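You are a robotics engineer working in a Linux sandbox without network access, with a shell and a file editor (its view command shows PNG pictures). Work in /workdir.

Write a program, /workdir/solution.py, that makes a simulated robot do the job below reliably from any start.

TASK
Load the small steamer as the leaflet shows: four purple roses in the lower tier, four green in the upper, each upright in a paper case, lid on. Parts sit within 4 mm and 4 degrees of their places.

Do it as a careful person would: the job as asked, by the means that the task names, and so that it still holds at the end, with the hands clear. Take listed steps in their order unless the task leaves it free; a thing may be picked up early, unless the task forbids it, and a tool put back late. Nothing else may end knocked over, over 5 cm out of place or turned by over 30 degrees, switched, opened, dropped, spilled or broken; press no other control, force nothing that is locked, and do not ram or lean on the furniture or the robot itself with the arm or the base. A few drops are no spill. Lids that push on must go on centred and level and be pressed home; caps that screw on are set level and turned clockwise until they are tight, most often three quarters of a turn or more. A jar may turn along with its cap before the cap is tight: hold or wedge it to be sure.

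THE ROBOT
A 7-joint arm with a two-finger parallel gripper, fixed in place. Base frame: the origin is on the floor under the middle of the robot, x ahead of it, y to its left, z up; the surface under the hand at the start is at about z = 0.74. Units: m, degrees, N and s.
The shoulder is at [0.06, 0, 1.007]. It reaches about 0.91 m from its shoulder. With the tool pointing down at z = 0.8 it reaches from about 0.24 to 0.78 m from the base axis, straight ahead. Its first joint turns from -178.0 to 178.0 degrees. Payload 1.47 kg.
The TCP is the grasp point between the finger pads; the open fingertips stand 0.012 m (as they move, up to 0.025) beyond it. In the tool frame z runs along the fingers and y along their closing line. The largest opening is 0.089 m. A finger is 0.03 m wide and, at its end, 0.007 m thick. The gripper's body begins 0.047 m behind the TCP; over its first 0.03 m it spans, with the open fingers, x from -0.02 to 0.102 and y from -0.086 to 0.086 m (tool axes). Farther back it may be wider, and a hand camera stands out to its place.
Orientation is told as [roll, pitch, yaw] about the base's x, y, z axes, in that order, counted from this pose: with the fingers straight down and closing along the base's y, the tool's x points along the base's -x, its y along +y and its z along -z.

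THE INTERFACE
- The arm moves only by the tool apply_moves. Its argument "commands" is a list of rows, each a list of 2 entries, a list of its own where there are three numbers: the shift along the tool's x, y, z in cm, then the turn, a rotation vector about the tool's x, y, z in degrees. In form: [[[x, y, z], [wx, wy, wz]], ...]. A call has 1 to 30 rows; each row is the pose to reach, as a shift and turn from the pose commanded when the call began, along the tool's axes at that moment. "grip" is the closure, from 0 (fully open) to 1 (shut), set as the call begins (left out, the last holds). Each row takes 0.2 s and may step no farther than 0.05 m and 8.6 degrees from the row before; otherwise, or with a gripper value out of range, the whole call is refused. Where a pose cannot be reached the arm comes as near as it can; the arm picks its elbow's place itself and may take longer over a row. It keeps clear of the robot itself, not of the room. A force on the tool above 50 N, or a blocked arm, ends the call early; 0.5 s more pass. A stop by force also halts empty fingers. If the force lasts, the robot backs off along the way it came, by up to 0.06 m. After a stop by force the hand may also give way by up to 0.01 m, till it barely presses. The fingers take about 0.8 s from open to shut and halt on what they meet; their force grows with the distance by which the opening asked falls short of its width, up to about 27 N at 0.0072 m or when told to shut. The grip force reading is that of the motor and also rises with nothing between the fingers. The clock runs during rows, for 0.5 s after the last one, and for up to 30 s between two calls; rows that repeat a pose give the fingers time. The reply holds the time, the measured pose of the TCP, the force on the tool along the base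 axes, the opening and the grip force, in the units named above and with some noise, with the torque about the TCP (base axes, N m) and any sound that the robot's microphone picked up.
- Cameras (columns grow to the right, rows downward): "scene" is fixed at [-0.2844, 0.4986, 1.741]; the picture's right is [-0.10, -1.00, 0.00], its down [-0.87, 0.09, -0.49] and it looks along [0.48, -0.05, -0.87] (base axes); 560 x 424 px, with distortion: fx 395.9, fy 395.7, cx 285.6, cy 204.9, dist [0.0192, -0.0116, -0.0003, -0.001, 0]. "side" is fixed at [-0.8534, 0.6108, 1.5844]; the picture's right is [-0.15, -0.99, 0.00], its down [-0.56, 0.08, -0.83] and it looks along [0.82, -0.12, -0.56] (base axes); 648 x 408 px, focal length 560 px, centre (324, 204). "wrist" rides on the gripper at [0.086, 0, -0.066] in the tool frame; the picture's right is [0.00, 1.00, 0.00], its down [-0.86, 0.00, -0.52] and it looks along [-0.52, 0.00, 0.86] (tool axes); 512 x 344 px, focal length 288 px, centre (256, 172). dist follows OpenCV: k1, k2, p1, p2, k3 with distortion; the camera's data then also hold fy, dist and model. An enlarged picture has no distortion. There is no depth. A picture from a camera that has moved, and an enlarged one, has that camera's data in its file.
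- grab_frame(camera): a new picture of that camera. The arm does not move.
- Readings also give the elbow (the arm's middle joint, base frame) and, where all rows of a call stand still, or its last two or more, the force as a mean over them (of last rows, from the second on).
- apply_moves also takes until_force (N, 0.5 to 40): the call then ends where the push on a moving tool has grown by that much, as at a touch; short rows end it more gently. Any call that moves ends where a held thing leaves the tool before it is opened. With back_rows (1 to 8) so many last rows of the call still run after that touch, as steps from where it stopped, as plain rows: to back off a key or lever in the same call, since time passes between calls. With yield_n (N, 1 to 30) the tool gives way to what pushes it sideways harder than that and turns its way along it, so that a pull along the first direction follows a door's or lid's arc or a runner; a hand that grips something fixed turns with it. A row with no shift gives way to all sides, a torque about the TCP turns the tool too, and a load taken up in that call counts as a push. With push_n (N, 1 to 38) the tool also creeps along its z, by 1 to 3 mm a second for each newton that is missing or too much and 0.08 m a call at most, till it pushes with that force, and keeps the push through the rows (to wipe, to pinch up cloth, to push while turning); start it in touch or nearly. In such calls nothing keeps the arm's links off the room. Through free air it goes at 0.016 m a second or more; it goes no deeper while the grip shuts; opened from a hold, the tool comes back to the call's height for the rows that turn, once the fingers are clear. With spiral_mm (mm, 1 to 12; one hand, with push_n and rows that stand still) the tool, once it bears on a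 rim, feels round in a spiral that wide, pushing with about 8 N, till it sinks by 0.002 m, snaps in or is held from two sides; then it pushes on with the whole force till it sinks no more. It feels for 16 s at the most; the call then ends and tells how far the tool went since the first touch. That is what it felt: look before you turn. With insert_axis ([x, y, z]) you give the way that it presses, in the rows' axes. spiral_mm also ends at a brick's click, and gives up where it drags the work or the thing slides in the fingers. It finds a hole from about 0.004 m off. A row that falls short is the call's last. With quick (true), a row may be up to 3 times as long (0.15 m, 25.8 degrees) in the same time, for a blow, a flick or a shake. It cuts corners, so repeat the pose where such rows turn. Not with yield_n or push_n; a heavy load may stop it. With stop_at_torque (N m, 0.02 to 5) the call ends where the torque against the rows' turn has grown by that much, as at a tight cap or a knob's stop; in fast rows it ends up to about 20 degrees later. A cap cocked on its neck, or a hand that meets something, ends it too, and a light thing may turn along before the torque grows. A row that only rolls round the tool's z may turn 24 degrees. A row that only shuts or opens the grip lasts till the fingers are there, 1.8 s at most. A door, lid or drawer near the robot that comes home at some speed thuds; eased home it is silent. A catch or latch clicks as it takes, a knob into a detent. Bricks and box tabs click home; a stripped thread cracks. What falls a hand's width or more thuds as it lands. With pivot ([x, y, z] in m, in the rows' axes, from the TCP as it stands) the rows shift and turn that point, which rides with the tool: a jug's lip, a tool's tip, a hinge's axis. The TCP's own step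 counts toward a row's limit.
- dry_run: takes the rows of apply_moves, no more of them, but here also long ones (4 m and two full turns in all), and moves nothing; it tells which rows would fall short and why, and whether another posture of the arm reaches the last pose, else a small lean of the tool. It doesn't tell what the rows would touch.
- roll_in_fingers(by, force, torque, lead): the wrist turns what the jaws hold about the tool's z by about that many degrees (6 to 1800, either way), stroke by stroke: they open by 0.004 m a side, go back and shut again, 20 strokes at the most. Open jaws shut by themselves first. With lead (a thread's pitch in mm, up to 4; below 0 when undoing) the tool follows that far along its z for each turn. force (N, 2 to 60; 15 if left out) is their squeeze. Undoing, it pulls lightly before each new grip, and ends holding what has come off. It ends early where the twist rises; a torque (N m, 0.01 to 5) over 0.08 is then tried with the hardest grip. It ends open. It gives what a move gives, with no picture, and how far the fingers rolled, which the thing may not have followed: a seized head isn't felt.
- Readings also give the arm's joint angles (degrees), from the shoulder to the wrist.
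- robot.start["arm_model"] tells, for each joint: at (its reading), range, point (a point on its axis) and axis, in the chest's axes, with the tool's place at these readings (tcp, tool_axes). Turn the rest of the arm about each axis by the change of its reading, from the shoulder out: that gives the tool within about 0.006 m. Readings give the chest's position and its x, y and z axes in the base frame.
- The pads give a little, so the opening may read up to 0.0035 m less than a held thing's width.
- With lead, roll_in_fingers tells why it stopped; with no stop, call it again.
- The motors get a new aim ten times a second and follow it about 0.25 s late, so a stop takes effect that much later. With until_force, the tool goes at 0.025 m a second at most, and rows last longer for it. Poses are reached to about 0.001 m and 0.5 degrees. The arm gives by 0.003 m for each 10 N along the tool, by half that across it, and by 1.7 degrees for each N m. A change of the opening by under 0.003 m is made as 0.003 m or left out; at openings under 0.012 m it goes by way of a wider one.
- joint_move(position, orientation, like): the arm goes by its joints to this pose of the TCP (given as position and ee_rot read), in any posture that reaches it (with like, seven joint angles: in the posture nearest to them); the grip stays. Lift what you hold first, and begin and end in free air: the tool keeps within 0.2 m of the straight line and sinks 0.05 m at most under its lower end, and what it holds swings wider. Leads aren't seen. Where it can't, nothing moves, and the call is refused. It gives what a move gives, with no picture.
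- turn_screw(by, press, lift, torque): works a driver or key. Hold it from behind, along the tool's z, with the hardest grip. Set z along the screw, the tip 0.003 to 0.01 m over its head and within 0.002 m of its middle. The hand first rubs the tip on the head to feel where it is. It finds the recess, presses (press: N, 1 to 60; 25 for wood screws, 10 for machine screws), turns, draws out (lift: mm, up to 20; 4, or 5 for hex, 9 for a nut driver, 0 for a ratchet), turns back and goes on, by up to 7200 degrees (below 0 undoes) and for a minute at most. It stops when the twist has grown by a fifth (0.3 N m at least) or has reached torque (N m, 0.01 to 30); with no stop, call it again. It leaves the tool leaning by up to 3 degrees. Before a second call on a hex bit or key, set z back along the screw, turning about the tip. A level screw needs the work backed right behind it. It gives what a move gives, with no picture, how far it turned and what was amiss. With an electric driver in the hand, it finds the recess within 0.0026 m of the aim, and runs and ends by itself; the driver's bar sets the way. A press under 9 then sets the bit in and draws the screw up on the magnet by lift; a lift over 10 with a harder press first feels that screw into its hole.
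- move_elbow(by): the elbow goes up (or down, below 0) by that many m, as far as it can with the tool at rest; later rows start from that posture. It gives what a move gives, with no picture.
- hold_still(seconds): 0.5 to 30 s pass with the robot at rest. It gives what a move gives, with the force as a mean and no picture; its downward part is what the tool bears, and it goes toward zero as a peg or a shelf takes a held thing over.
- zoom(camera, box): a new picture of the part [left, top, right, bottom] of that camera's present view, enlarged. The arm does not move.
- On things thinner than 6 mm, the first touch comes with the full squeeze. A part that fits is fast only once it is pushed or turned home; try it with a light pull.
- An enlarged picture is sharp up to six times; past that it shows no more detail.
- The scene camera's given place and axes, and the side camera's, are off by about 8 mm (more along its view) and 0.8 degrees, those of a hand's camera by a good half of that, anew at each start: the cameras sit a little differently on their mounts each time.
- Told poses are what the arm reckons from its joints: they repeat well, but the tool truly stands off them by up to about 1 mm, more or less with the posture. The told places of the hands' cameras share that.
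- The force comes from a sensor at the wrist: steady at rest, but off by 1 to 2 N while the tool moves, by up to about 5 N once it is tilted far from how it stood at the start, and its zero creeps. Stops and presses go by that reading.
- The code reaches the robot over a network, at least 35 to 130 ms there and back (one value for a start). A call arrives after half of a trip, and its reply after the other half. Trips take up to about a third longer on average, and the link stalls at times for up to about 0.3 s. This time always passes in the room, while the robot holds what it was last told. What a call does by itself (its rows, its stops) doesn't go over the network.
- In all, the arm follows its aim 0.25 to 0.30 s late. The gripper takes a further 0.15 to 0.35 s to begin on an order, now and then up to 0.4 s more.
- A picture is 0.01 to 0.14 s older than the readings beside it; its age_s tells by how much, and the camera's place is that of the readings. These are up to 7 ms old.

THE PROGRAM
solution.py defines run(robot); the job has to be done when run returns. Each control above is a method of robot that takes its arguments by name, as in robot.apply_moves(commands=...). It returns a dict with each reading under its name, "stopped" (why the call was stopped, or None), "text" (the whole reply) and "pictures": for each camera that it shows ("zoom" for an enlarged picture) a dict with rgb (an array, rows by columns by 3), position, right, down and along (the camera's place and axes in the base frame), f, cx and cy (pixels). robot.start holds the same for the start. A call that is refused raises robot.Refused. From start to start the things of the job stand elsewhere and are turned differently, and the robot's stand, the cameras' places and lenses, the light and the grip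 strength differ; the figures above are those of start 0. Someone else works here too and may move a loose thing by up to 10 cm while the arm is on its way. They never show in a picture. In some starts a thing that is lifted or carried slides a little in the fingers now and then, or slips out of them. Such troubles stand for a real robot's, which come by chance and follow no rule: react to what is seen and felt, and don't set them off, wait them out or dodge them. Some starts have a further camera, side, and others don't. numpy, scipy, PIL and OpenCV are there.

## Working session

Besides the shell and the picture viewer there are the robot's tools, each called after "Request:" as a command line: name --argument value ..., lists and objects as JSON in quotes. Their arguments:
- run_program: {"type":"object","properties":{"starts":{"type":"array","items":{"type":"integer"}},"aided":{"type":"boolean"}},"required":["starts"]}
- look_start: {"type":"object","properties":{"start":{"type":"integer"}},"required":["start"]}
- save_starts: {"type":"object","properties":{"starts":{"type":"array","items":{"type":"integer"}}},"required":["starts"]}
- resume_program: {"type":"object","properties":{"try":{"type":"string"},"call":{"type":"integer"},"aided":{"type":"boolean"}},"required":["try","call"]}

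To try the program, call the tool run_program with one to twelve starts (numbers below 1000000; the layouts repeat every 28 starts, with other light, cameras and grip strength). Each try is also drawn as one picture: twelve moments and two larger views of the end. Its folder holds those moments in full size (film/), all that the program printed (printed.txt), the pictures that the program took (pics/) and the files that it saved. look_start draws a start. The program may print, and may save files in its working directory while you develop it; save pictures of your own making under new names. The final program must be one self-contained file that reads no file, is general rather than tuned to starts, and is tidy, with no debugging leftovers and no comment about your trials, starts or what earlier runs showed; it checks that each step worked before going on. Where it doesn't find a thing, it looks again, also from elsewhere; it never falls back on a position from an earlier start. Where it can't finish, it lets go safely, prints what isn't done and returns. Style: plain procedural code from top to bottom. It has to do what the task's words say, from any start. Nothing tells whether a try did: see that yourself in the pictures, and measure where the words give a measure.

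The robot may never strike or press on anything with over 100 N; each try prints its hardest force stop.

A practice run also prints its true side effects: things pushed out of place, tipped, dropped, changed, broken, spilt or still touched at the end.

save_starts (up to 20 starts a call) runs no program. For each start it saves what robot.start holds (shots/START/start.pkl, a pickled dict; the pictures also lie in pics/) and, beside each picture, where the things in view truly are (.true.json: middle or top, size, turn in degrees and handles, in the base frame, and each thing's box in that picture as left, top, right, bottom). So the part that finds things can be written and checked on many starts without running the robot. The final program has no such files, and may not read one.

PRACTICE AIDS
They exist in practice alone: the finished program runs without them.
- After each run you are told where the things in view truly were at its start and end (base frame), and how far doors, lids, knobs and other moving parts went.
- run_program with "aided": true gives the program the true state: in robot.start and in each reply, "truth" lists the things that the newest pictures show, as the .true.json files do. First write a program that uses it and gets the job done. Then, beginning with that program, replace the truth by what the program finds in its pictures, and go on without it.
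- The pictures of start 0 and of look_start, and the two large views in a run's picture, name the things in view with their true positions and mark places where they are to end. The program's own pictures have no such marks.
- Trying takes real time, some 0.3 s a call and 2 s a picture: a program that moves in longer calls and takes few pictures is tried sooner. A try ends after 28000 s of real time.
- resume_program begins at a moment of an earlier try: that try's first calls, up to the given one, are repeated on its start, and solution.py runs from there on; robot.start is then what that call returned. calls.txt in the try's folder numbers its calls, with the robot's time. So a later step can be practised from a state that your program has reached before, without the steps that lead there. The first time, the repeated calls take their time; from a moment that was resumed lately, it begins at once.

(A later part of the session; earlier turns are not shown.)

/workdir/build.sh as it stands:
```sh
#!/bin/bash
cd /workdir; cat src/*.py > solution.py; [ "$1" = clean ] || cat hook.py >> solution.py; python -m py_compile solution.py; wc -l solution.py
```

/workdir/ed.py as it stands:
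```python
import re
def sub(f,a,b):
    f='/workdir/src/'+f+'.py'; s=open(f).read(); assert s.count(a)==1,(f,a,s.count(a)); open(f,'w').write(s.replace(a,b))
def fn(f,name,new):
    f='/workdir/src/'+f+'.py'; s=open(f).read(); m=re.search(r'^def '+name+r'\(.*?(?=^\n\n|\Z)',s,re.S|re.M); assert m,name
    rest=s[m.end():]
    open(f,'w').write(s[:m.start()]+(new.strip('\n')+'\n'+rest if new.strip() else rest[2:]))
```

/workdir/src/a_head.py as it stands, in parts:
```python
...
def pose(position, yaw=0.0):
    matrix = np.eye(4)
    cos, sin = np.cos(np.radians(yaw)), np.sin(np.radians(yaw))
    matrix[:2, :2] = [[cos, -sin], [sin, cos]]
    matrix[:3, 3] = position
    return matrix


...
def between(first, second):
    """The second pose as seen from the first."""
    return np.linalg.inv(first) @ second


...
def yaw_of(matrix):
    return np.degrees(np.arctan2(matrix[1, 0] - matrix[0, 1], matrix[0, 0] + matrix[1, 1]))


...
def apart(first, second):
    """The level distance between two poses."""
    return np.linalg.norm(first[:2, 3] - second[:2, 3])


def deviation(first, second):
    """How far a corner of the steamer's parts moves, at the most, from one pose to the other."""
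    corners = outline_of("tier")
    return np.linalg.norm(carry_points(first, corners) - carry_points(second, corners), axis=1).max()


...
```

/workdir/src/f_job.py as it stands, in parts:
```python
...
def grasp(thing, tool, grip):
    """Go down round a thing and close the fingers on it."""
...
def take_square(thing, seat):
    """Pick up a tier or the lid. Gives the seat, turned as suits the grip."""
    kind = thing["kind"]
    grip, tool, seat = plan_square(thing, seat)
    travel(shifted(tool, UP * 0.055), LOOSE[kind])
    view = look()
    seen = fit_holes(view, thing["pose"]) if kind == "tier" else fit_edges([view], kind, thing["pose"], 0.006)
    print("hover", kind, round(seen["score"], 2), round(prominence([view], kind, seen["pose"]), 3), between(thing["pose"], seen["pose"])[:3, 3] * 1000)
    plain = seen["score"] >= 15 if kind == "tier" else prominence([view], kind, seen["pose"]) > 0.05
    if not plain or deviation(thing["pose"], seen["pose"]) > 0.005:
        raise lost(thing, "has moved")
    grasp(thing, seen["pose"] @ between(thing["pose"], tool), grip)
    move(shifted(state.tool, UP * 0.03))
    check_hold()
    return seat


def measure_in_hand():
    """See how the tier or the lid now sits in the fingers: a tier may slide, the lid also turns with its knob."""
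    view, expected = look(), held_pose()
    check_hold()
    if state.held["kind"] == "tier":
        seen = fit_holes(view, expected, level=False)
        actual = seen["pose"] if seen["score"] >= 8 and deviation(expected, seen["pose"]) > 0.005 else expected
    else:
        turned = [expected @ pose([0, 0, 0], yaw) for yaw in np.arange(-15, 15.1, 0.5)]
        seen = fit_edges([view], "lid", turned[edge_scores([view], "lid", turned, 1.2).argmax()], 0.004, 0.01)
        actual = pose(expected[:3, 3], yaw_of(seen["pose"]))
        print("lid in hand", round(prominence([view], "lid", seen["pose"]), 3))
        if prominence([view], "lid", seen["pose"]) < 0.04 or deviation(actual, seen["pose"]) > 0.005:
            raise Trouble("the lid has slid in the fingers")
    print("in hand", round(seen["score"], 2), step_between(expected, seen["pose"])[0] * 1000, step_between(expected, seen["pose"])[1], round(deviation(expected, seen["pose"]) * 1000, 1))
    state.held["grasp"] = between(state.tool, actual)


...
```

Request:
run_program --starts '[11,14,15,16,17,18]' --aided true

```text
start 11: the program ran to its end; ended at 224 s after 108 calls; force stops 0; side effects: none; picture: runs/024_start11/film.png
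truly, at the start (base frame, m): small steamer pan middle [0.496, 0.47, 0.77], turned 44.0 degrees; small steamer tier middle [0.265, 0.761, 0.776], turned -140.0 degrees; paper case middle [0.403, 0.672, 0.748], turned 157.0 degrees; purple dough rose middle [0.419, 0.242, 0.758], turned -75.0 degrees; paper case middle [0.329, 0.602, 0.748], turned 172.0 degrees; purple dough rose middle [0.525, 0.201, 0.758], turned 69.0 degrees; paper case middle [0.15, 0.575, 0.748], turned -15.0 degrees; purple dough rose middle [0.614, 0.021, 0.758], turned 58.0 degrees; paper case middle [0.016, 0.744, 0.748], turned 100.0 degrees; purple dough rose middle [0.748, 0.047, 0.758], turned -179.0 degrees; small steamer tier middle [0.668, 0.315, 0.776], turned -38.0 degrees; paper case middle [0.27, 0.524, 0.748], turned 36.0 degrees; green dough rose middle [0.379, 0.156, 0.758], turned -163.0 degrees; paper case middle [0.189, 0.43, 0.748], turned -14.0 degrees; green dough rose middle [0.458, 0.122, 0.758], turned 21.0 degrees; paper case middle [0.039, 0.639, 0.748], turned -31.0 degrees
truly, at the end (base frame, m): small steamer pan middle [0.497, 0.469, 0.77], turned 44.0 degrees; small steamer tier middle [0.498, 0.469, 0.886], turned -136.0 degrees; paper case middle [0.403, 0.672, 0.748], turned 157.0 degrees; purple dough rose middle [0.419, 0.242, 0.758], turned -75.0 degrees; paper case middle [0.329, 0.602, 0.748], turned 172.0 degrees; purple dough rose middle [0.525, 0.201, 0.758], turned 69.0 degrees; paper case middle [0.15, 0.575, 0.748], turned -15.0 degrees; purple dough rose middle [0.614, 0.021, 0.758], turned 58.0 degrees; paper case middle [0.016, 0.744, 0.748], turned 100.0 degrees; purple dough rose middle [0.748, 0.047, 0.758], turned -179.0 degrees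; small steamer tier middle [0.498, 0.469, 0.825], turned 44.0 degrees; paper case middle [0.27, 0.524, 0.748], turned 36.0 degrees; green dough rose middle [0.379, 0.156, 0.758], turned -163.0 degrees; paper case middle [0.189, 0.43, 0.748], turned -14.0 degrees; green dough rose middle [0.458, 0.122, 0.758], turned 21.0 degrees; paper case middle [0.039, 0.639, 0.748], turned -31.0 degrees
[83] measure pan 0.42 0.173 [-0.1  -1.07  0.  ]
[93] measure tier 0.43 0.178 [-0.41 -1.05  0.  ]
[99] hover tier 40 0.053 [0.14 0.85 0.  ]
[117] in hand 13 [ 0.1   0.41 -1.6 ] [ 0.16 -1.12  0.35] 3.6
[122] left 0.0
[128] seated tier 44 [-1.43  1.17 -0.1 ] [-0.12 -0.39 -0.16] world [1.84 0.15] from pan [1.84 0.15]
[139] measure tier 0.45 0.191 [1.8  1.08 0.  ]
[146] hover tier 35 0.026 [ 0.01 -0.33  0.  ]
[164] in hand 28 [ 0.96 -1.68  0.08] [-0.85  0.16 -0.3 ] 2.9
[169] left 0.0
[173] seated tier 49 [ 0.82 -1.32 -0.38] [ 0.05  0.45 -0.37] world [ 1.5  -0.39] from pan [ 2.38 -0.3 ]
[182] measure lid 0.36 0.156 [ 0.84 -0.63  0.  ]
[187] hover lid 0.29 0.101 [-0.15  0.3   0.  ]
[205] lid in hand 0.094
[205] in hand 0.27 [ 0.22 -0.44 -0.17] [ 0.    0.   -0.15] 0.8
[210] left 0.0
[220] lid on 0.181
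[220] seated lid 0.41 [ 1.14 -0.08 -0.69] [0.   0.   0.01] world [0.88 0.72] from pan [1.97 0.62]
[224] The steamer is loaded.
[224] end; real 283 views 33

start 14: the program ran to its end; ended at 228 s after 111 calls; force stops 0; side effects: none; picture: runs/024_start14/film.png
truly, at the start (base frame, m): small steamer pan middle [0.48, 0.445, 0.77], turned -40.0 degrees; small steamer tier middle [0.279, 0.62, 0.776], turned 43.0 degrees; paper case middle [0.24, 0.424, 0.748], turned 140.0 degrees; purple dough rose middle [0.544, 0.249, 0.758], turned 87.0 degrees; paper case middle [0.18, 0.477, 0.748], turned -25.0 degrees; purple dough rose middle [0.552, -0.055, 0.758], turned -108.0 degrees; paper case middle [0.087, 0.572, 0.748], turned -114.0 degrees; purple dough rose middle [0.656, -0.168, 0.758], turned 44.0 degrees; paper case middle [0.121, 0.753, 0.748], turned 161.0 degrees; purple dough rose middle [0.661, 0.336, 0.758], turned 130.0 degrees; small steamer tier middle [0.766, 0.169, 0.776], turned 100.0 degrees; paper case middle [0.183, 0.363, 0.748], turned -34.0 degrees; green dough rose middle [0.44, 0.103, 0.758], turned 136.0 degrees; paper case middle [0.114, 0.405, 0.748], turned -141.0 degrees; green dough rose middle [0.588, 0.312, 0.758], turned 26.0 degrees; paper case middle [0.02, 0.504, 0.748], turned 18.0 degrees
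truly, at the end (base frame, m): small steamer pan middle [0.481, 0.445, 0.77], turned -40.0 degrees; small steamer tier middle [0.481, 0.444, 0.825], turned -40.0 degrees; paper case middle [0.24, 0.424, 0.748], turned 140.0 degrees; purple dough rose middle [0.544, 0.249, 0.758], turned 87.0 degrees; paper case middle [0.18, 0.477, 0.748], turned -25.0 degrees; purple dough rose middle [0.552, -0.055, 0.758], turned -108.0 degrees; paper case middle [0.087, 0.572, 0.748], turned -114.0 degrees; purple dough rose middle [0.656, -0.168, 0.758], turned 44.0 degrees; paper case middle [0.121, 0.753, 0.748], turned 161.0 degrees; purple dough rose middle [0.661, 0.336, 0.758], turned 130.0 degrees; small steamer tier middle [0.481, 0.444, 0.886], turned 141.0 degrees; paper case middle [0.183, 0.363, 0.748], turned -34.0 degrees; green dough rose middle [0.44, 0.103, 0.758], turned 136.0 degrees; paper case middle [0.114, 0.405, 0.748], turned -141.0 degrees; green dough rose middle [0.588, 0.312, 0.758], turned 26.0 degrees; paper case middle [0.02, 0.504, 0.748], turned 18.0 degrees
[82] measure pan 0.43 0.182 [ 1.59 -0.2   0.  ]
[92] measure tier 0.44 0.175 [0.23 0.26 0.  ]
[96] hover tier 38 0.017 [-0.86  0.01  0.  ]
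[115] in hand 16 [ 0.9  -0.99 -0.7 ] [-1.18 -0.    0.34] 2.9
[120] left 0.0
[127] seated tier 47 [ 1.1  -0.07  0.37] [-0.47 -0.13  0.06] world [ 0.81 -0.76] from pan [ 0.81 -0.76]
[138] measure tier 0.43 0.176 [ 0.24 -0.17  0.  ]
[146] hover tier 41 0.019 [ 0.38 -0.07  0.  ]
[165] in hand 25 [-0.73  1.16 -0.2 ] [1.05 0.03 0.17] 2.4
[170] left 0.0
[176] seated tier 49 [-0.07  0.38 -0.08] [0.27 0.09 0.32] world [-0.19 -0.33] from pan [ 0.18 -0.63]
[186] measure lid 0.34 0.141 [1.52 0.78 0.  ]
[192] hover lid 0.33 0.118 [-0.63  0.    0.  ]
[209] lid in hand 0.06
[209] in hand 0.29 [ 0.26 -1.02  0.  ] [-0.   -0.   -0.09] 1.2
[214] left 0.0
[224] lid on 0.164
[224] seated lid 0.41 [ 0.25 -0.47  1.2 ] [0.   0.   0.18] world [ 0.52 -0.11] from pan [ 0.59 -0.38]
[228] The steamer is loaded.
[228] end; real 283 views 34

start 15: the program ran to its end; ended at 260 s after 121 calls; force stops 0; side effects: none; picture: runs/024_start15/film.png
truly, at the start (base frame, m): small steamer pan middle [0.552, 0.436, 0.77], turned -37.0 degrees; small steamer tier middle [0.326, 0.732, 0.776], turned 44.0 degrees; paper case middle [0.226, 0.333, 0.748], turned -24.0 degrees; purple dough rose middle [0.503, 0.192, 0.758], turned 133.0 degrees; paper case middle [0.417, 0.596, 0.748], turned 118.0 degrees; purple dough rose middle [0.555, 0.097, 0.758], turned -20.0 degrees; paper case middle [0.147, 0.579, 0.748], turned 2.0 degrees; purple dough rose middle [0.619, 0.153, 0.758], turned 103.0 degrees; paper case middle [0.074, 0.51, 0.748], turned 26.0 degrees; purple dough rose middle [0.708, 0.055, 0.758], turned -145.0 degrees; small steamer tier middle [0.738, 0.233, 0.776], turned -49.0 degrees; paper case middle [0.349, 0.506, 0.748], turned -51.0 degrees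; green dough rose middle [0.458, 0.128, 0.758], turned -149.0 degrees; paper case middle [0.197, 0.431, 0.748], turned 48.0 degrees; green dough rose middle [0.601, 0.007, 0.758], turned 53.0 degrees; paper case middle [0.3, 0.408, 0.748], turned 19.0 degrees
truly, at the end (base frame, m): small steamer pan middle [0.552, 0.436, 0.77], turned -37.0 degrees; small steamer tier middle [0.553, 0.435, 0.886], turned -37.0 degrees; paper case middle [0.226, 0.333, 0.748], turned -24.0 degrees; purple dough rose middle [0.503, 0.192, 0.758], turned 133.0 degrees; paper case middle [0.417, 0.596, 0.748], turned 118.0 degrees; purple dough rose middle [0.555, 0.097, 0.758], turned -20.0 degrees; paper case middle [0.147, 0.579, 0.748], turned 2.0 degrees; purple dough rose middle [0.619, 0.153, 0.758], turned 103.0 degrees; paper case middle [0.074, 0.51, 0.748], turned 26.0 degrees; purple dough rose middle [0.708, 0.055, 0.758], turned -145.0 degrees; small steamer tier middle [0.552, 0.435, 0.825], turned -37.0 degrees; paper case middle [0.349, 0.506, 0.748], turned -51.0 degrees; green dough rose middle [0.458, 0.128, 0.758], turned -149.0 degrees; paper case middle [0.197, 0.431, 0.748], turned 48.0 degrees; green dough rose middle [0.601, 0.007, 0.758], turned 53.0 degrees; paper case middle [0.3, 0.408, 0.748], turned 19.0 degrees
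[116] measure pan 0.39 0.159 [1.12 0.54 0.  ]
[126] measure tier 0.38 0.145 [-0.25 -0.03  0.  ]
[132] hover tier 42 0.026 [1.41 0.39 0.  ]
[151] in hand 25 [ 0.07  2.37 -1.06] [ 1.24 -0.78  0.23] 4.6
[156] left 0.0
[163] seated tier 41 [-1.13  0.42 -0.61] [0.29 0.01 0.17] world [ 0.65 -1.02] from pan [ 0.65 -1.02]
[173] measure tier 0.39 0.162 [-0.24 -0.26  0.  ]
[179] hover tier 39 0.065 [-0.39 -0.01  0.  ]
[197] in hand 33 [ 0.69 -1.68 -0.93] [-0.7   0.3   0.07] 3.0
[202] left 0.0
[207] seated tier 48 [ 0.87 -0.79 -0.88] [-0.44  0.14  0.21] world [ 0.23 -1.15] from pan [ 0.53 -1.66]
[218] measure lid 0.32 0.122 [1.68 0.74 0.  ]
[224] hover lid 0.31 0.102 [-0.7  -0.34  0.  ]
[242] lid in hand 0.095
[242] in hand 0.29 [ 0.91 -1.47 -0.15] [ 0.    0.   -0.08] 1.9
[247] left 0.0
[257] lid on 0.117
[257] seated lid 0.33 [ 1.06 -1.15 -0.42] [ 0.    0.   -0.17] world [1.55 0.17] from pan [ 1.97 -0.58]
[260] The steamer is loaded.
[260] end; real 320 views 39

start 16: the program ran to its end; ended at 208 s after 107 calls; force stops 0; side effects: none; picture: runs/024_start16/film.png
truly, at the start (base frame, m): small steamer pan middle [0.688, 0.056, 0.77], turned -93.0 degrees; small steamer tier middle [0.677, 0.349, 0.776], turned -110.0 degrees; paper case middle [0.496, 0.22, 0.748], turned -106.0 degrees; purple dough rose middle [0.465, -0.075, 0.758], turned -113.0 degrees; paper case middle [0.365, 0.422, 0.748], turned -110.0 degrees; purple dough rose middle [0.532, -0.28, 0.758], turned -82.0 degrees; paper case middle [0.48, 0.367, 0.748], turned -45.0 degrees; purple dough rose middle [0.643, -0.376, 0.758], turned 174.0 degrees; paper case middle [0.503, 0.486, 0.748], turned -39.0 degrees; purple dough rose middle [0.514, -0.191, 0.758], turned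 -142.0 degrees; small steamer tier middle [0.658, -0.205, 0.776], turned -90.0 degrees; paper case middle [0.412, 0.217, 0.748], turned 100.0 degrees; green dough rose middle [0.404, -0.176, 0.758], turned 179.0 degrees; paper case middle [0.386, 0.307, 0.748], turned -36.0 degrees; green dough rose middle [0.542, -0.366, 0.758], turned 56.0 degrees; paper case middle [0.586, 0.624, 0.748], turned -135.0 degrees
truly, at the end (base frame, m): small steamer pan middle [0.688, 0.056, 0.77], turned -93.0 degrees; small steamer tier middle [0.689, 0.056, 0.886], turned -93.0 degrees; paper case middle [0.496, 0.22, 0.748], turned -106.0 degrees; purple dough rose middle [0.465, -0.075, 0.758], turned -113.0 degrees; paper case middle [0.365, 0.422, 0.748], turned -110.0 degrees; purple dough rose middle [0.532, -0.28, 0.758], turned -82.0 degrees; paper case middle [0.48, 0.367, 0.748], turned -45.0 degrees; purple dough rose middle [0.643, -0.376, 0.758], turned 174.0 degrees; paper case middle [0.503, 0.486, 0.748], turned -39.0 degrees; purple dough rose middle [0.514, -0.191, 0.758], turned -142.0 degrees; small steamer tier middle [0.688, 0.057, 0.825], turned 87.0 degrees; paper case middle [0.412, 0.217, 0.748], turned 100.0 degrees; green dough rose middle [0.404, -0.176, 0.758], turned 179.0 degrees; paper case middle [0.386, 0.307, 0.748], turned -36.0 degrees; green dough rose middle [0.542, -0.366, 0.758], turned 56.0 degrees; paper case middle [0.586, 0.624, 0.748], turned -135.0 degrees
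[68] measure pan 0.44 0.153 [-0.39 -0.65  0.  ]
[78] measure tier 0.43 0.156 [-1.08 -0.25  0.  ]
[84] hover tier 36 0.026 [0.21 0.33 0.  ]
[106] in hand 15 [-1.04 -0.53 -1.97] [-1.02 -0.49  0.07] 4.5
[110] left 1.3
[117] seated tier 42 [-1.04 -0.38 -0.39] [-0.34  0.18  0.32] world [-0.33  1.06] from pan [-0.33  1.06]
[126] measure tier 0.44 0.183 [-0.35 -1.8   0.  ]
[130] hover tier 36 -0.001 [-0.26  0.42  0.  ]
[148] in hand 22 [ 0.8   1.62 -0.44] [ 1.16 -0.1   0.23] 3.1
[152] left 0.0
[158] seated tier 47 [-0.39 -0.09 -0.44] [0.4  0.   0.09] world [ 0.08 -0.4 ] from pan [-0.11 -0.01]
[168] measure lid 0.37 0.164 [1.45 1.2  0.  ]
[173] hover lid 0.26 0.087 [-1.12 -1.41  0.  ]
[191] lid in hand 0.105
[191] in hand 0.26 [ 2.33 -1.36  0.3 ] [0.   0.   0.27] 3.3
[195] left 0.0
[204] lid on 0.173
[204] seated lid 0.39 [ 1.85  0.4  -0.09] [0.   0.   0.13] world [1.87 0.32] from pan [1.9  0.32]
[208] The steamer is loaded.
[208] end; real 273 views 32

start 17: the program ran to its end; ended at 254 s after 121 calls; force stops 0; side effects: none; picture: runs/024_start17/film.png
truly, at the start (base frame, m): small steamer pan middle [0.529, 0.502, 0.77], turned -42.0 degrees; small steamer tier middle [0.327, 0.674, 0.776], turned -45.0 degrees; paper case middle [0.31, 0.468, 0.748], turned 78.0 degrees; purple dough rose middle [0.531, 0.259, 0.758], turned -25.0 degrees; paper case middle [0.215, 0.591, 0.748], turned -111.0 degrees; purple dough rose middle [0.611, 0.33, 0.758], turned -57.0 degrees; paper case middle [-0.001, 0.674, 0.748], turned 111.0 degrees; purple dough rose middle [0.877, 0.055, 0.758], turned -157.0 degrees; paper case middle [0.214, 0.816, 0.748], turned 100.0 degrees; purple dough rose middle [0.582, 0.197, 0.758], turned -39.0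 degrees; small steamer tier middle [0.801, 0.245, 0.776], turned 144.0 degrees; paper case middle [0.233, 0.384, 0.748], turned -36.0 degrees; green dough rose middle [0.547, 0.077, 0.758], turned -168.0 degrees; paper case middle [0.159, 0.45, 0.748], turned -148.0 degrees; green dough rose middle [0.661, 0.156, 0.758], turned 150.0 degrees; paper case middle [0.118, 0.541, 0.748], turned -11.0 degrees
truly, at the end (base frame, m): small steamer pan middle [0.529, 0.502, 0.77], turned -42.0 degrees; small steamer tier middle [0.529, 0.502, 0.825], turned -42.0 degrees; paper case middle [0.31, 0.468, 0.748], turned 78.0 degrees; purple dough rose middle [0.531, 0.259, 0.758], turned -25.0 degrees; paper case middle [0.215, 0.591, 0.748], turned -111.0 degrees; purple dough rose middle [0.611, 0.33, 0.758], turned -57.0 degrees; paper case middle [-0.001, 0.674, 0.748], turned 111.0 degrees; purple dough rose middle [0.877, 0.055, 0.758], turned -157.0 degrees; paper case middle [0.214, 0.816, 0.748], turned 100.0 degrees; purple dough rose middle [0.582, 0.197, 0.758], turned -39.0 degrees; small steamer tier middle [0.529, 0.501, 0.886], turned 138.0 degrees; paper case middle [0.233, 0.384, 0.748], turned -36.0 degrees; green dough rose middle [0.547, 0.077, 0.758], turned -168.0 degrees; paper case middle [0.159, 0.45, 0.748], turned -148.0 degrees; green dough rose middle [0.661, 0.156, 0.758], turned 150.0 degrees; paper case middle [0.118, 0.541, 0.748], turned -11.0 degrees
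[113] measure pan 0.45 0.17 [-0.55 -0.93  0.  ]
[122] measure tier 0.44 0.182 [-0.02 -0.42  0.  ]
[124] hover tier 41 0.073 [0.14 0.5  0.  ]
[142] in hand 20 [ 0.69  1.25 -0.55] [ 1.05  0.42 -0.03] 3.1
[146] left 0.0
[154] seated tier 44 [ 0.29 -0.1  -0.3 ] [ 0.42 -0.07  0.09] world [-0.15  0.27] from pan [-0.15  0.27]
[164] measure tier 0.44 0.178 [-0.23 -0.51  0.  ]
[171] hover tier 37 0.029 [0.36 0.35 0.  ]
[190] in hand 31 [-1.36  1.52 -1.06] [ 0.85 -0.18 -0.01] 3.3
[195] left 0.0
[201] seated tier 49 [-0.3  -0.05 -0.02] [ 0.22 -0.28 -0.  ] world [ 0.26 -0.16] from pan [0.25 0.  ]
[211] measure lid 0.36 0.149 [1.11 0.12 0.  ]
[217] hover lid 0.29 0.096 [ 0.3  -0.64  0.  ]
[235] lid in hand 0.129
[235] in hand 0.34 [-2.3  -1.03 -3.47] [ 0.   -0.    3.94] 11.4
[241] left 0.0
[250] lid on 0.15
[250] seated lid 0.37 [-2.3   0.37  0.54] [ 0.    0.   -0.11] world [-1.81 -1.47] from pan [-1.76 -1.56]
[254] The steamer is loaded.
[254] end; real 321 views 39

start 18: the program ran to its end; ended at 196 s after 103 calls; force stops 0; side effects: none; picture: runs/024_start18/film.png
truly, at the start (base frame, m): small steamer pan middle [0.533, 0.433, 0.77], turned 47.0 degrees; small steamer tier middle [0.295, 0.698, 0.776], turned -43.0 degrees; paper case middle [0.348, 0.515, 0.748], turned 120.0 degrees; purple dough rose middle [0.431, 0.163, 0.758], turned 128.0 degrees; paper case middle [0.264, 0.473, 0.748], turned -13.0 degrees; purple dough rose middle [0.543, 0.169, 0.758], turned -138.0 degrees; paper case middle [0.185, 0.552, 0.748], turned -14.0 degrees; purple dough rose middle [0.648, 0.1, 0.758], turned -131.0 degrees; paper case middle [0.096, 0.688, 0.748], turned -24.0 degrees; purple dough rose middle [0.804, 0.102, 0.758], turned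 177.0 degrees; small steamer tier middle [0.68, 0.248, 0.776], turned -45.0 degrees; paper case middle [0.207, 0.353, 0.748], turned -148.0 degrees; green dough rose middle [0.515, 0.074, 0.758], turned 58.0 degrees; paper case middle [0.159, 0.461, 0.748], turned -39.0 degrees; green dough rose middle [0.629, -0.085, 0.758], turned 2.0 degrees; paper case middle [0.048, 0.526, 0.748], turned -26.0 degrees
truly, at the end (base frame, m): small steamer pan middle [0.534, 0.432, 0.77], turned 47.0 degrees; small steamer tier middle [0.534, 0.433, 0.886], turned -132.0 degrees; paper case middle [0.348, 0.515, 0.748], turned 120.0 degrees; purple dough rose middle [0.431, 0.163, 0.758], turned 128.0 degrees; paper case middle [0.264, 0.473, 0.748], turned -13.0 degrees; purple dough rose middle [0.543, 0.169, 0.758], turned -138.0 degrees; paper case middle [0.185, 0.552, 0.748], turned -14.0 degrees; purple dough rose middle [0.648, 0.1, 0.758], turned -131.0 degrees; paper case middle [0.096, 0.688, 0.748], turned -24.0 degrees; purple dough rose middle [0.804, 0.102, 0.758], turned 177.0 degrees; small steamer tier middle [0.534, 0.433, 0.825], turned 48.0 degrees; paper case middle [0.207, 0.353, 0.748], turned -148.0 degrees; green dough rose middle [0.515, 0.074, 0.758], turned 58.0 degrees; paper case middle [0.159, 0.461, 0.748], turned -39.0 degrees; green dough rose middle [0.629, -0.085, 0.758], turned 2.0 degrees; paper case middle [0.048, 0.526, 0.748], turned -26.0 degrees
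[62] measure pan 0.43 0.179 [ 1.26 -0.55  0.  ]
[72] measure tier 0.44 0.171 [-0.43 -0.89  0.  ]
[78] hover tier 37 0.026 [0.87 0.64 0.  ]
[96] in hand 20 [-0.11  1.46 -0.39] [ 1.31 -0.83  0.25] 3.8
[100] left 0.0
[105] seated tier 41 [-0.73  2.01 -0.04] [ 0.01 -0.43  0.13] world [ 1.98 -0.82] from pan [ 1.98 -0.82]
[116] measure tier 0.44 0.189 [ 0.21 -1.54  0.  ]
[121] hover tier 41 0.051 [-0.26  0.61  0.  ]
[137] in hand 19 [0.43 1.31 0.49] [1.11 0.41 0.  ] 3.1
[142] left 0.0
[146] seated tier 49 [ 0.96  1.74 -0.12] [0.21 0.34 0.2 ] world [-0.64  1.88] from pan [0.47 1.32]
[156] measure lid 0.39 0.168 [1.83 0.37 0.  ]
[162] hover lid 0.29 0.127 [-0.39 -0.21  0.  ]
[178] lid in hand 0.097
[178] in hand 0.23 [ 0.34  0.26 -0.  ] [-0.   0.  -0.8] 2.1
[183] left 0.0
[192] lid on 0.186
[192] seated lid 0.41 [ 0.36 -0.51 -0.21] [0.   0.   1.06] world [ 0.62 -0.08] from pan [0.86 0.45]
[196] The steamer is loaded.
[196] end; real 247 views 31
```

```bash
cd /workdir && python - <<'E'
from ed import *
sub('f_job','''        actual = pose(expected[:3, 3], yaw_of(seen["pose"]))
''','''        actual = pose(expected[:3, 3] + (seen["pose"] - expected)[:3, 3] * [0.7, 0.7, 1], yaw_of(seen["pose"]))
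''')
sub('f_job','''or deviation(actual, seen["pose"]) > 0.005:''','''or apart(expected, seen["pose"]) > 0.005:''')
sub('f_job','''    grasp(thing, seen["pose"] @ between(thing["pose"], tool), grip)
''','''    grasp(thing, seen["pose"] @ between(thing["pose"], tool) if kind == "tier" else tool, grip)
''')
E
./build.sh
```

```text
1309 solution.py
```

Request:
run_program --starts '[19,21,24,25,26,8]' --aided true

```text
start 19: the program ran to its end; ended at 1074 s after 522 calls; force stops 0; side effects: none; picture: runs/025_start19/film.png
truly, at the start (base frame, m): small steamer pan middle [0.696, -0.043, 0.77], turned 96.0 degrees; small steamer tier middle [0.669, 0.231, 0.776], turned -100.0 degrees; paper case middle [0.447, 0.112, 0.748], turned -96.0 degrees; purple dough rose middle [0.715, -0.25, 0.758], turned -122.0 degrees; paper case middle [0.51, 0.26, 0.748], turned -77.0 degrees; purple dough rose middle [0.587, -0.259, 0.758], turned 110.0 degrees; paper case middle [0.342, 0.114, 0.748], turned -70.0 degrees; purple dough rose middle [0.416, -0.42, 0.758], turned 38.0 degrees; paper case middle [0.421, 0.496, 0.748], turned -115.0 degrees; purple dough rose middle [0.515, -0.418, 0.758], turned -155.0 degrees; small steamer tier middle [0.737, -0.452, 0.776], turned -111.0 degrees; paper case middle [0.513, 0.344, 0.748], turned 74.0 degrees; green dough rose middle [0.468, -0.153, 0.758], turned 179.0 degrees; paper case middle [0.583, 0.441, 0.748], turned -1.0 degrees; green dough rose middle [0.405, -0.178, 0.758], turned -75.0 degrees; paper case middle [0.413, 0.294, 0.748], turned -49.0 degrees
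truly, at the end (base frame, m): small steamer pan middle [0.696, -0.043, 0.77], turned 96.0 degrees; small steamer tier middle [0.696, -0.043, 0.825], turned -85.0 degrees; paper case middle [0.661, -0.085, 0.873], turned -164.0 degrees; purple dough rose middle [0.74, -0.079, 0.825], turned -169.0 degrees; paper case middle [0.738, -0.077, 0.873], turned 156.0 degrees; purple dough rose middle [0.659, -0.086, 0.825], turned 7.0 degrees; paper case middle [0.653, -0.007, 0.873], turned 130.0 degrees; purple dough rose middle [0.653, -0.009, 0.825], turned 134.0 degrees; paper case middle [0.732, 0.0, 0.812], turned -152.0 degrees; purple dough rose middle [0.731, 0.0, 0.825], turned -63.0 degrees; small steamer tier middle [0.695, -0.044, 0.886], turned -85.0 degrees; paper case middle [0.66, -0.086, 0.812], turned -140.0 degrees; green dough rose middle [0.659, -0.086, 0.886], turned -88.0 degrees; paper case middle [0.739, -0.079, 0.812], turned -77.0 degrees; green dough rose middle [0.652, -0.006, 0.886], turned -45.0 degrees; paper case middle [0.732, 0.0, 0.873], turned 31.0 degrees
[148] measure pan 0.45 0.18 [-0.78 -0.19  0.  ]
[158] measure tier 0.45 0.176 [-0.03 -0.83  0.  ]
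[160] hover tier 40 0.058 [-0.64  0.55  0.  ]
[177] in hand 18 [-0.66  0.93 -0.77] [ 1.08  0.58 -0.49] 3.6
[182] left 0.0
[190] seated tier 40 [-0.49 -0.74 -0.27] [ 0.36 -0.26 -0.25] world [ 0.78 -0.42] from pan [ 0.78 -0.42]
[341] Setback: the paper case is not in the hand
[367] Setback: the paper case is not in the hand
[393] Setback: the paper case has slid in the fingers
[625] measure tier 0.44 0.186 [-0.66 -1.99  0.  ]
[633] hover tier 32 0.036 [-0.22  0.23  0.  ]
[651] in hand 28 [-1.33  1.25 -0.  ] [ 0.6  -0.65 -0.31] 3.1
[657] left 0.0
[662] seated tier 46 [-0.67  0.84 -0.46] [ 0.43 -0.21 -0.47] world [-0.78 -0.74] from pan [-0.42 -1.05]
[1034] measure lid 0.4 0.189 [ 0.58 -1.41  0.  ]
[1039] hover lid 0.32 0.117 [ 0.11 -1.26  0.  ]
[1057] lid in hand 0.108
[1057] in hand 0.28 [ 0.12 -1.28 -0.1 ] [0.   0.   0.06] 1.4
[1061] left 0.0
[1071] lid on 0.176
[1071] seated lid 0.4 [0.42 0.71 0.3 ] [ 0.    0.   -0.06] world [0.36 0.74] from pan [0.18 0.21]
[1074] The steamer is loaded.
[1074] end; real 1247 views 126

start 21: the program ran to its end; ended at 1015 s after 524 calls; force stops 0; side effects: none; picture: runs/025_start21/film.png
truly, at the start (base frame, m): small steamer pan middle [0.459, 0.436, 0.77], turned 147.0 degrees; small steamer tier middle [0.197, 0.71, 0.776], turned 155.0 degrees; paper case middle [0.257, 0.397, 0.748], turned -71.0 degrees; purple dough rose middle [0.445, 0.106, 0.758], turned 22.0 degrees; paper case middle [0.011, 0.643, 0.748], turned -113.0 degrees; purple dough rose middle [0.536, 0.197, 0.758], turned 134.0 degrees; paper case middle [0.293, 0.532, 0.748], turned 166.0 degrees; purple dough rose middle [0.614, 0.338, 0.758], turned -5.0 degrees; paper case middle [0.085, 0.578, 0.748], turned 37.0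 degrees; purple dough rose middle [0.58, 0.025, 0.758], turned 51.0 degrees; small steamer tier middle [0.751, 0.2, 0.776], turned -130.0 degrees; paper case middle [0.156, 0.37, 0.748], turned 73.0 degrees; green dough rose middle [0.552, 0.278, 0.758], turned -148.0 degrees; paper case middle [0.171, 0.48, 0.748], turned 142.0 degrees; green dough rose middle [0.466, 0.012, 0.758], turned -152.0 degrees; paper case middle [-0.016, 0.501, 0.748], turned 68.0 degrees
truly, at the end (base frame, m): small steamer pan middle [0.459, 0.437, 0.77], turned 147.0 degrees; small steamer tier middle [0.461, 0.438, 0.886], turned -32.0 degrees; paper case middle [0.405, 0.424, 0.873], turned 158.0 degrees; purple dough rose middle [0.404, 0.425, 0.825], turned 71.0 degrees; paper case middle [0.515, 0.449, 0.812], turned -180.0 degrees; purple dough rose middle [0.471, 0.382, 0.825], turned 115.0 degrees; paper case middle [0.406, 0.426, 0.812], turned -41.0 degrees; purple dough rose middle [0.514, 0.449, 0.825], turned 44.0 degrees; paper case middle [0.472, 0.383, 0.812], turned -77.0 degrees; purple dough rose middle [0.449, 0.491, 0.825], turned -164.0 degrees; small steamer tier middle [0.461, 0.437, 0.825], turned 147.0 degrees; paper case middle [0.472, 0.382, 0.873], turned -3.0 degrees; green dough rose middle [0.473, 0.382, 0.886], turned -150.0 degrees; paper case middle [0.446, 0.491, 0.873], turned -123.0 degrees; green dough rose middle [0.405, 0.424, 0.886], turned -102.0 degrees; paper case middle [0.516, 0.448, 0.873], turned -89.0 degrees
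[73] measure pan 0.41 0.167 [0.12 0.32 0.  ]
[84] measure tier 0.4 0.177 [ 1.2  -2.38  0.  ]
[86] hover tier 40 0.06 [-0.85  0.33  0.  ]
[103] in hand 20 [ 0.3   1.5  -3.84] [ 1.03  0.14 -0.12] 5.8
[109] left 0.0
[115] seated tier 43 [ 0.93  1.3  -0.14] [-0.21  0.09  0.06] world [1.49 0.58] from pan [1.49 0.58]
[441] measure tier 0.39 0.165 [ 1.41 -1.48  0.  ]
[446] hover tier 39 0.069 [-1.3   0.83  0.  ]
[470] in hand 22 [-0.18  1.23 -0.78] [ 0.78  0.38 -0.15] 2.8
[474] left 0.0
[480] seated tier 47 [ 0.99  2.41 -0.64] [-0.39  0.2   0.08] world [2.14 1.48] from pan [3.02 1.88]
[579] Setback: the paper case is not in the hand
[606] Setback: the paper case is not in the hand
[884] Setback: the green rose is not in the hand
[902] Setback: the green rose does not fit between the fingers
[976] measure lid 0.36 0.162 [ 0.39 -0.98  0.  ]
[982] hover lid 0.27 0.12 [ 0.14 -0.9   0.  ]
[998] lid in hand 0.086
[998] in hand 0.24 [ 1.04 -0.14 -0.5 ] [-0.   -0.   -0.82] 2.7
[1003] left 0.0
[1012] lid on 0.138
[1012] seated lid 0.35 [ 0.45 -0.03  0.84] [0.  0.  1.4] world [0.27 0.37] from pan [1.81 1.38]
[1015] The steamer is loaded.
[1015] end; real 1221 views 124

start 24: the program ran to its end; ended at 1018 s after 511 calls; force stops 0; side effects: none; picture: runs/025_start24/film.png
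truly, at the start (base frame, m): small steamer pan middle [0.433, 0.519, 0.77], turned -47.0 degrees; small steamer tier middle [0.145, 0.81, 0.776], turned -61.0 degrees; paper case middle [0.328, 0.725, 0.748], turned 122.0 degrees; purple dough rose middle [0.415, 0.282, 0.758], turned -158.0 degrees; paper case middle [0.056, 0.499, 0.748], turned 98.0 degrees; purple dough rose middle [0.51, 0.244, 0.758], turned 114.0 degrees; paper case middle [0.089, 0.623, 0.748], turned 23.0 degrees; purple dough rose middle [0.737, 0.066, 0.758], turned -45.0 degrees; paper case middle [0.225, 0.551, 0.748], turned -137.0 degrees; purple dough rose middle [0.695, 0.126, 0.758], turned 100.0 degrees; small steamer tier middle [0.639, 0.335, 0.776], turned -52.0 degrees; paper case middle [0.124, 0.441, 0.748], turned -42.0 degrees; green dough rose middle [0.567, 0.128, 0.758], turned 130.0 degrees; paper case middle [-0.069, 0.609, 0.748], turned 5.0 degrees; green dough rose middle [0.414, 0.183, 0.758], turned -68.0 degrees; paper case middle [-0.006, 0.557, 0.748], turned 131.0 degrees
truly, at the end (base frame, m): small steamer pan middle [0.433, 0.519, 0.77], turned -47.0 degrees; small steamer tier middle [0.434, 0.52, 0.886], turned -47.0 degrees; paper case middle [0.434, 0.576, 0.812], turned 117.0 degrees; purple dough rose middle [0.432, 0.464, 0.825], turned -127.0 degrees; paper case middle [0.376, 0.52, 0.873], turned 119.0 degrees; purple dough rose middle [0.377, 0.521, 0.825], turned 93.0 degrees; paper case middle [0.376, 0.521, 0.812], turned 143.0 degrees; purple dough rose middle [0.434, 0.574, 0.825], turned 73.0 degrees; paper case middle [0.435, 0.574, 0.873], turned -81.0 degrees; purple dough rose middle [0.489, 0.517, 0.825], turned 86.0 degrees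; small steamer tier middle [0.433, 0.519, 0.825], turned -47.0 degrees; paper case middle [0.432, 0.464, 0.873], turned 71.0 degrees; green dough rose middle [0.49, 0.519, 0.886], turned 73.0 degrees; paper case middle [0.432, 0.464, 0.812], turned 136.0 degrees; green dough rose middle [0.432, 0.464, 0.886], turned -54.0 degrees; paper case middle [0.49, 0.518, 0.873], turned -13.0 degrees
[105] measure pan 0.44 0.183 [-0.76 -0.74  0.  ]
[115] measure tier 0.44 0.164 [-0.87 -0.9   0.  ]
[119] hover tier 32 0.053 [0.38 0.27 0.  ]
[135] in hand 17 [ 0.46  1.66 -0.63] [1.28 0.34 0.07] 3.6
[140] left 0.0
[146] seated tier 41 [0.28 0.4  0.11] [ 0.08 -0.06  0.08] world [-0.49 -0.07] from pan [-0.49 -0.07]
[494] Setback: the purple rose has slid in the fingers
[519] Setback: the purple rose has moved
[569] measure tier 0.43 0.184 [ 0.69 -0.6   0.  ]
[573] hover tier 35 0.08 [-0.26 -0.12  0.  ]
[592] in hand 25 [ 0.64  1.14 -0.53] [0.76 0.58 0.33] 3.3
[596] left 0.0
[602] seated tier 46 [-0.29 -0.28 -0.14] [0.29 0.02 0.24] world [ 0.4  -0.02] from pan [0.27 0.16]
[797] Setback: the green rose is not in the hand
[979] measure lid 0.35 0.135 [0.1  0.27 0.  ]
[985] hover lid 0.3 0.137 [ 0.1 -0.3  0. ]
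[1001] lid in hand 0.107
[1001] in hand 0.25 [ 0.06 -0.88  0.25] [-0.    0.    1.09] 3.1
[1006] left 0.0
[1015] lid on 0.159
[1015] seated lid 0.38 [ 0.24  0.23 -1.02] [ 0.    0.   -1.68] world [0.02 0.33] from pan [0.07 0.45]
[1018] The steamer is loaded.
[1018] end; real 1226 views 121

start 25: the program ran to its end; ended at 1060 s after 527 calls; force stops 0; side effects: none; picture: runs/025_start25/film.png
truly, at the start (base frame, m): small steamer pan middle [0.553, 0.408, 0.77], turned -47.0 degrees; small steamer tier middle [0.323, 0.63, 0.776], turned -37.0 degrees; paper case middle [0.315, 0.401, 0.748], turned -64.0 degrees; purple dough rose middle [0.596, 0.209, 0.758], turned 42.0 degrees; paper case middle [0.254, 0.49, 0.748], turned -34.0 degrees; purple dough rose middle [0.517, 0.179, 0.758], turned 33.0 degrees; paper case middle [0.197, 0.549, 0.748], turned 36.0 degrees; purple dough rose middle [0.69, 0.149, 0.758], turned 98.0 degrees; paper case middle [0.132, 0.746, 0.748], turned 44.0 degrees; purple dough rose middle [0.74, -0.112, 0.758], turned 20.0 degrees; small steamer tier middle [0.876, 0.175, 0.776], turned 135.0 degrees; paper case middle [0.24, 0.341, 0.748], turned 130.0 degrees; green dough rose middle [0.699, 0.311, 0.758], turned 115.0 degrees; paper case middle [0.198, 0.421, 0.748], turned -57.0 degrees; green dough rose middle [0.453, 0.121, 0.758], turned 119.0 degrees; paper case middle [0.123, 0.471, 0.748], turned -6.0 degrees
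truly, at the end (base frame, m): small steamer pan middle [0.553, 0.408, 0.77], turned -47.0 degrees; small steamer tier middle [0.553, 0.408, 0.825], turned -47.0 degrees; paper case middle [0.61, 0.405, 0.873], turned -118.0 degrees; purple dough rose middle [0.551, 0.351, 0.825], turned 33.0 degrees; paper case middle [0.498, 0.41, 0.812], turned 126.0 degrees; purple dough rose middle [0.497, 0.409, 0.825], turned 127.0 degrees; paper case middle [0.551, 0.351, 0.812], turned -179.0 degrees; purple dough rose middle [0.555, 0.464, 0.825], turned 153.0 degrees; paper case middle [0.609, 0.406, 0.812], turned -41.0 degrees; purple dough rose middle [0.609, 0.406, 0.825], turned 29.0 degrees; small steamer tier middle [0.554, 0.408, 0.886], turned 133.0 degrees; paper case middle [0.498, 0.41, 0.873], turned -34.0 degrees; green dough rose middle [0.556, 0.463, 0.886], turned 122.0 degrees; paper case middle [0.552, 0.351, 0.873], turned -146.0 degrees; green dough rose middle [0.497, 0.409, 0.886], turned 76.0 degrees; paper case middle [0.556, 0.464, 0.873], turned 63.0 degrees
[110] measure pan 0.45 0.168 [-0.25 -0.62  0.  ]
[119] measure tier 0.45 0.19 [ 1.29 -0.86  0.  ]
[122] hover tier 37 0.028 [-0.55  1.01  0.  ]
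[139] in hand 14 [0.87 2.13 1.67] [ 1.29 -0.4  -0.25] 4.7
[144] left 0.0
[152] seated tier 43 [-0.12 -0.53 -0.03] [ 0.24  0.03 -0.17] world [0.47 0.28] from pan [0.47 0.28]
[495] measure tier 0.45 0.203 [-0.83 -1.76  0.  ]
[504] hover tier 33 0.046 [-0.35  0.22  0.  ]
[524] in hand 28 [-0.82  0.54  0.39] [ 0.76 -0.67 -0.62] 2.9
[528] left 0.0
[534] seated tier 49 [ 0.48 -0.5  -0.29] [ 0.36 -0.   -0.33] world [0.04 0.69] from pan [0.34 0.75]
[559] Setback: the paper case is not in the hand
[787] Setback: the green rose is not in the hand
[987] measure lid 0.39 0.18 [ 1.31 -1.05  0.  ]
[993] hover lid 0.33 0.127 [-0.15 -0.9   0.  ]
[1001] Setback: the lid is not in the hand
[1018] measure lid 0.39 0.175 [ 0.91 -0.14  0.  ]
[1024] hover lid 0.32 0.124 [ 0.   -0.89  0.  ]
[1041] lid in hand 0.139
[1041] in hand 0.32 [ 0.6  -0.85 -0.48] [-0.    0.    0.26] 1.7
[1048] left 0.0
[1056] lid on 0.163
[1056] seated lid 0.4 [0.18 1.31 0.93] [ 0.    0.   -0.31] world [-0.76  1.08] from pan [-0.49  1.36]
[1060] The steamer is loaded.
[1060] end; real 1260 views 125

start 26: the program ran to its end; ended at 671 s after 334 calls; force stops 0; side effects: none; picture: runs/025_start26/film.png
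truly, at the start (base frame, m): small steamer pan middle [0.551, 0.456, 0.77], turned -41.0 degrees; small steamer tier middle [0.366, 0.703, 0.776], turned -46.0 degrees; paper case middle [0.352, 0.44, 0.748], turned -41.0 degrees; purple dough rose middle [0.673, -0.044, 0.758], turned 125.0 degrees; paper case middle [0.319, 0.537, 0.748], turned -4.0 degrees; purple dough rose middle [0.625, 0.091, 0.758], turned -9.0 degrees; paper case middle [0.236, 0.593, 0.748], turned -2.0 degrees; purple dough rose middle [0.705, 0.041, 0.758], turned -157.0 degrees; paper case middle [0.163, 0.656, 0.748], turned -44.0 degrees; purple dough rose middle [0.84, 0.024, 0.758], turned -137.0 degrees; small steamer tier middle [0.737, 0.251, 0.776], turned -37.0 degrees; paper case middle [0.247, 0.479, 0.748], turned -46.0 degrees; green dough rose middle [0.484, 0.153, 0.758], turned -77.0 degrees; paper case middle [0.193, 0.411, 0.748], turned 27.0 degrees; green dough rose middle [0.795, -0.088, 0.758], turned 151.0 degrees; paper case middle [0.12, 0.513, 0.748], turned 144.0 degrees
truly, at the end (base frame, m): small steamer pan middle [0.551, 0.456, 0.77], turned -41.0 degrees; small steamer tier middle [0.366, 0.703, 0.776], turned -46.0 degrees; paper case middle [0.352, 0.44, 0.748], turned -41.0 degrees; purple dough rose middle [0.673, -0.044, 0.758], turned 125.0 degrees; paper case middle [0.495, 0.452, 0.812], turned 150.0 degrees; purple dough rose middle [0.625, 0.091, 0.758], turned -9.0 degrees; paper case middle [0.547, 0.512, 0.812], turned 49.0 degrees; purple dough rose middle [0.608, 0.459, 0.825], turned -151.0 degrees; paper case middle [0.243, 0.593, 0.748], turned -82.0 degrees; purple dough rose middle [0.241, 0.593, 0.761], turned -74.0 degrees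; small steamer tier middle [0.551, 0.455, 0.825], turned -41.0 degrees; paper case middle [0.247, 0.479, 0.748], turned -46.0 degrees; green dough rose middle [0.484, 0.153, 0.758], turned -77.0 degrees; paper case middle [0.193, 0.411, 0.748], turned 27.0 degrees; green dough rose middle [0.795, -0.088, 0.758], turned 151.0 degrees; paper case middle [0.608, 0.459, 0.812], turned 125.0 degrees
[75] measure pan 0.46 0.211 [ 0.21 -1.23  0.  ]
[85] measure tier 0.45 0.204 [-1.53 -3.17  0.  ]
[91] hover tier 37 0.052 [0.16 0.57 0.  ]
[108] in hand 17 [-1.58  1.78 -0.01] [ 1.12 -0.2  -0.18] 3.4
[112] left 0.0
[119] seated tier 44 [-0.98  0.42 -0.46] [ 0.39 -0.06 -0.22] world [ 0.46 -0.97] from pan [ 0.46 -0.97]
[447] Setback: the purple rose does not fit between the fingers
[465] Setback: the purple rose does not fit between the fingers
[483] Setback: the purple rose does not fit between the fingers
[502] Setback: the purple rose does not fit between the fingers
[521] Setback: the purple rose does not fit between the fingers
[539] Setback: the purple rose does not fit between the fingers
[557] Setback: the purple rose does not fit between the fingers
[572] Setback: the purple rose does not fit between the fingers
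[608] Setback: the purple rose does not fit between the fingers
[626] Setback: the purple rose does not fit between the fingers
[644] Setback: the purple rose does not fit between the fingers
[662] Setback: the purple rose does not fit between the fingers
[671] Not done: the purple roses, the upper tier, the green roses, the lid
[671] end; real 779 views 89

start 8: the program ran to its end; ended at 1123 s after 563 calls; force stops 0; side effects: none; picture: runs/025_start8/film.png
truly, at the start (base frame, m): small steamer pan middle [0.555, 0.513, 0.77], turned 134.0 degrees; small steamer tier middle [0.347, 0.678, 0.776], turned -51.0 degrees; paper case middle [0.284, 0.457, 0.748], turned -90.0 degrees; purple dough rose middle [0.622, 0.136, 0.758], turned -2.0 degrees; paper case middle [0.187, 0.492, 0.748], turned -42.0 degrees; purple dough rose middle [0.518, 0.216, 0.758], turned 68.0 degrees; paper case middle [0.16, 0.577, 0.748], turned -27.0 degrees; purple dough rose middle [0.516, 0.112, 0.758], turned 107.0 degrees; paper case middle [0.183, 0.811, 0.748], turned -120.0 degrees; purple dough rose middle [0.741, -0.046, 0.758], turned 42.0 degrees; small steamer tier middle [0.704, 0.324, 0.776], turned 40.0 degrees; paper case middle [0.239, 0.361, 0.748], turned 58.0 degrees; green dough rose middle [0.422, 0.157, 0.758], turned 130.0 degrees; paper case middle [0.067, 0.702, 0.748], turned 124.0 degrees; green dough rose middle [0.705, 0.114, 0.758], turned 71.0 degrees; paper case middle [0.052, 0.57, 0.748], turned -131.0 degrees
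truly, at the end (base frame, m): small steamer pan middle [0.555, 0.514, 0.77], turned 134.0 degrees; small steamer tier middle [0.556, 0.513, 0.886], turned -46.0 degrees; paper case middle [0.611, 0.513, 0.873], turned -87.0 degrees; purple dough rose middle [0.612, 0.513, 0.825], turned 41.0 degrees; paper case middle [0.499, 0.513, 0.873], turned 59.0 degrees; purple dough rose middle [0.5, 0.514, 0.825], turned 147.0 degrees; paper case middle [0.554, 0.458, 0.812], turned 162.0 degrees; purple dough rose middle [0.552, 0.456, 0.825], turned 51.0 degrees; paper case middle [0.556, 0.569, 0.812], turned -87.0 degrees; purple dough rose middle [0.555, 0.569, 0.825], turned 163.0 degrees; small steamer tier middle [0.555, 0.514, 0.825], turned -46.0 degrees; paper case middle [0.555, 0.456, 0.873], turned -90.0 degrees; green dough rose middle [0.554, 0.455, 0.886], turned 6.0 degrees; paper case middle [0.611, 0.514, 0.812], turned 37.0 degrees; green dough rose middle [0.611, 0.511, 0.886], turned 99.0 degrees; paper case middle [0.554, 0.568, 0.873], turned 172.0 degrees
[75] measure pan 0.46 0.177 [-1.22 -1.07  0.  ]
[85] measure tier 0.44 0.176 [ 0.88 -1.79  0.  ]
[88] hover tier 32 0.016 [0.02 0.45 0.  ]
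[105] in hand 18 [ 0.39 -2.56  1.2 ] [-1.17  0.74  0.18] 5.0
[110] left 2.7
[117] seated tier 43 [-1.04  1.38 -0.29] [-0.55  0.18 -0.17] world [0.25 1.71] from pan [0.25 1.71]
[439] Setback: the purple rose has slid in the fingers
[474] Setback: the purple rose has slid in the fingers
[508] Setback: the purple rose has slid in the fingers
[551] Setback: the purple rose has slid in the fingers
[554] Setback: the purple rose is not in the hand
[604] measure tier 0.46 0.179 [ 0.05 -2.06  0.  ]
[608] hover tier 35 0.031 [0.35 0.15 0.  ]
[625] in hand 18 [ 0.93  1.09 -0.82] [0.9  0.74 0.03] 3.6
[631] left 0.0
[637] seated tier 46 [-1.05  0.42 -0.08] [ 0.45 -0.1  -0.  ] world [ 0.43 -1.04] from pan [ 0.91 -0.31]
[935] Setback: the green rose has slid in the fingers
[978] Setback: the green rose has slid in the fingers
[1013] Setback: the green rose has slid in the fingers
[1080] measure lid 0.41 0.192 [1.87 0.69 0.  ]
[1087] hover lid 0.35 0.167 [-0.91 -0.86  0.  ]
[1105] lid in hand 0.156
[1105] in hand 0.32 [-0.3   0.11 -0.97] [-0.    0.    0.52] 1.7
[1110] left 0.0
[1120] lid on 0.167
[1120] seated lid 0.41 [-0.64 -0.16  1.32] [0. 0. 0.] world [ 0.56 -0.35] from pan [ 1.02 -0.44]
[1123] The steamer is loaded.
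[1123] end; real 1316 views 128
```

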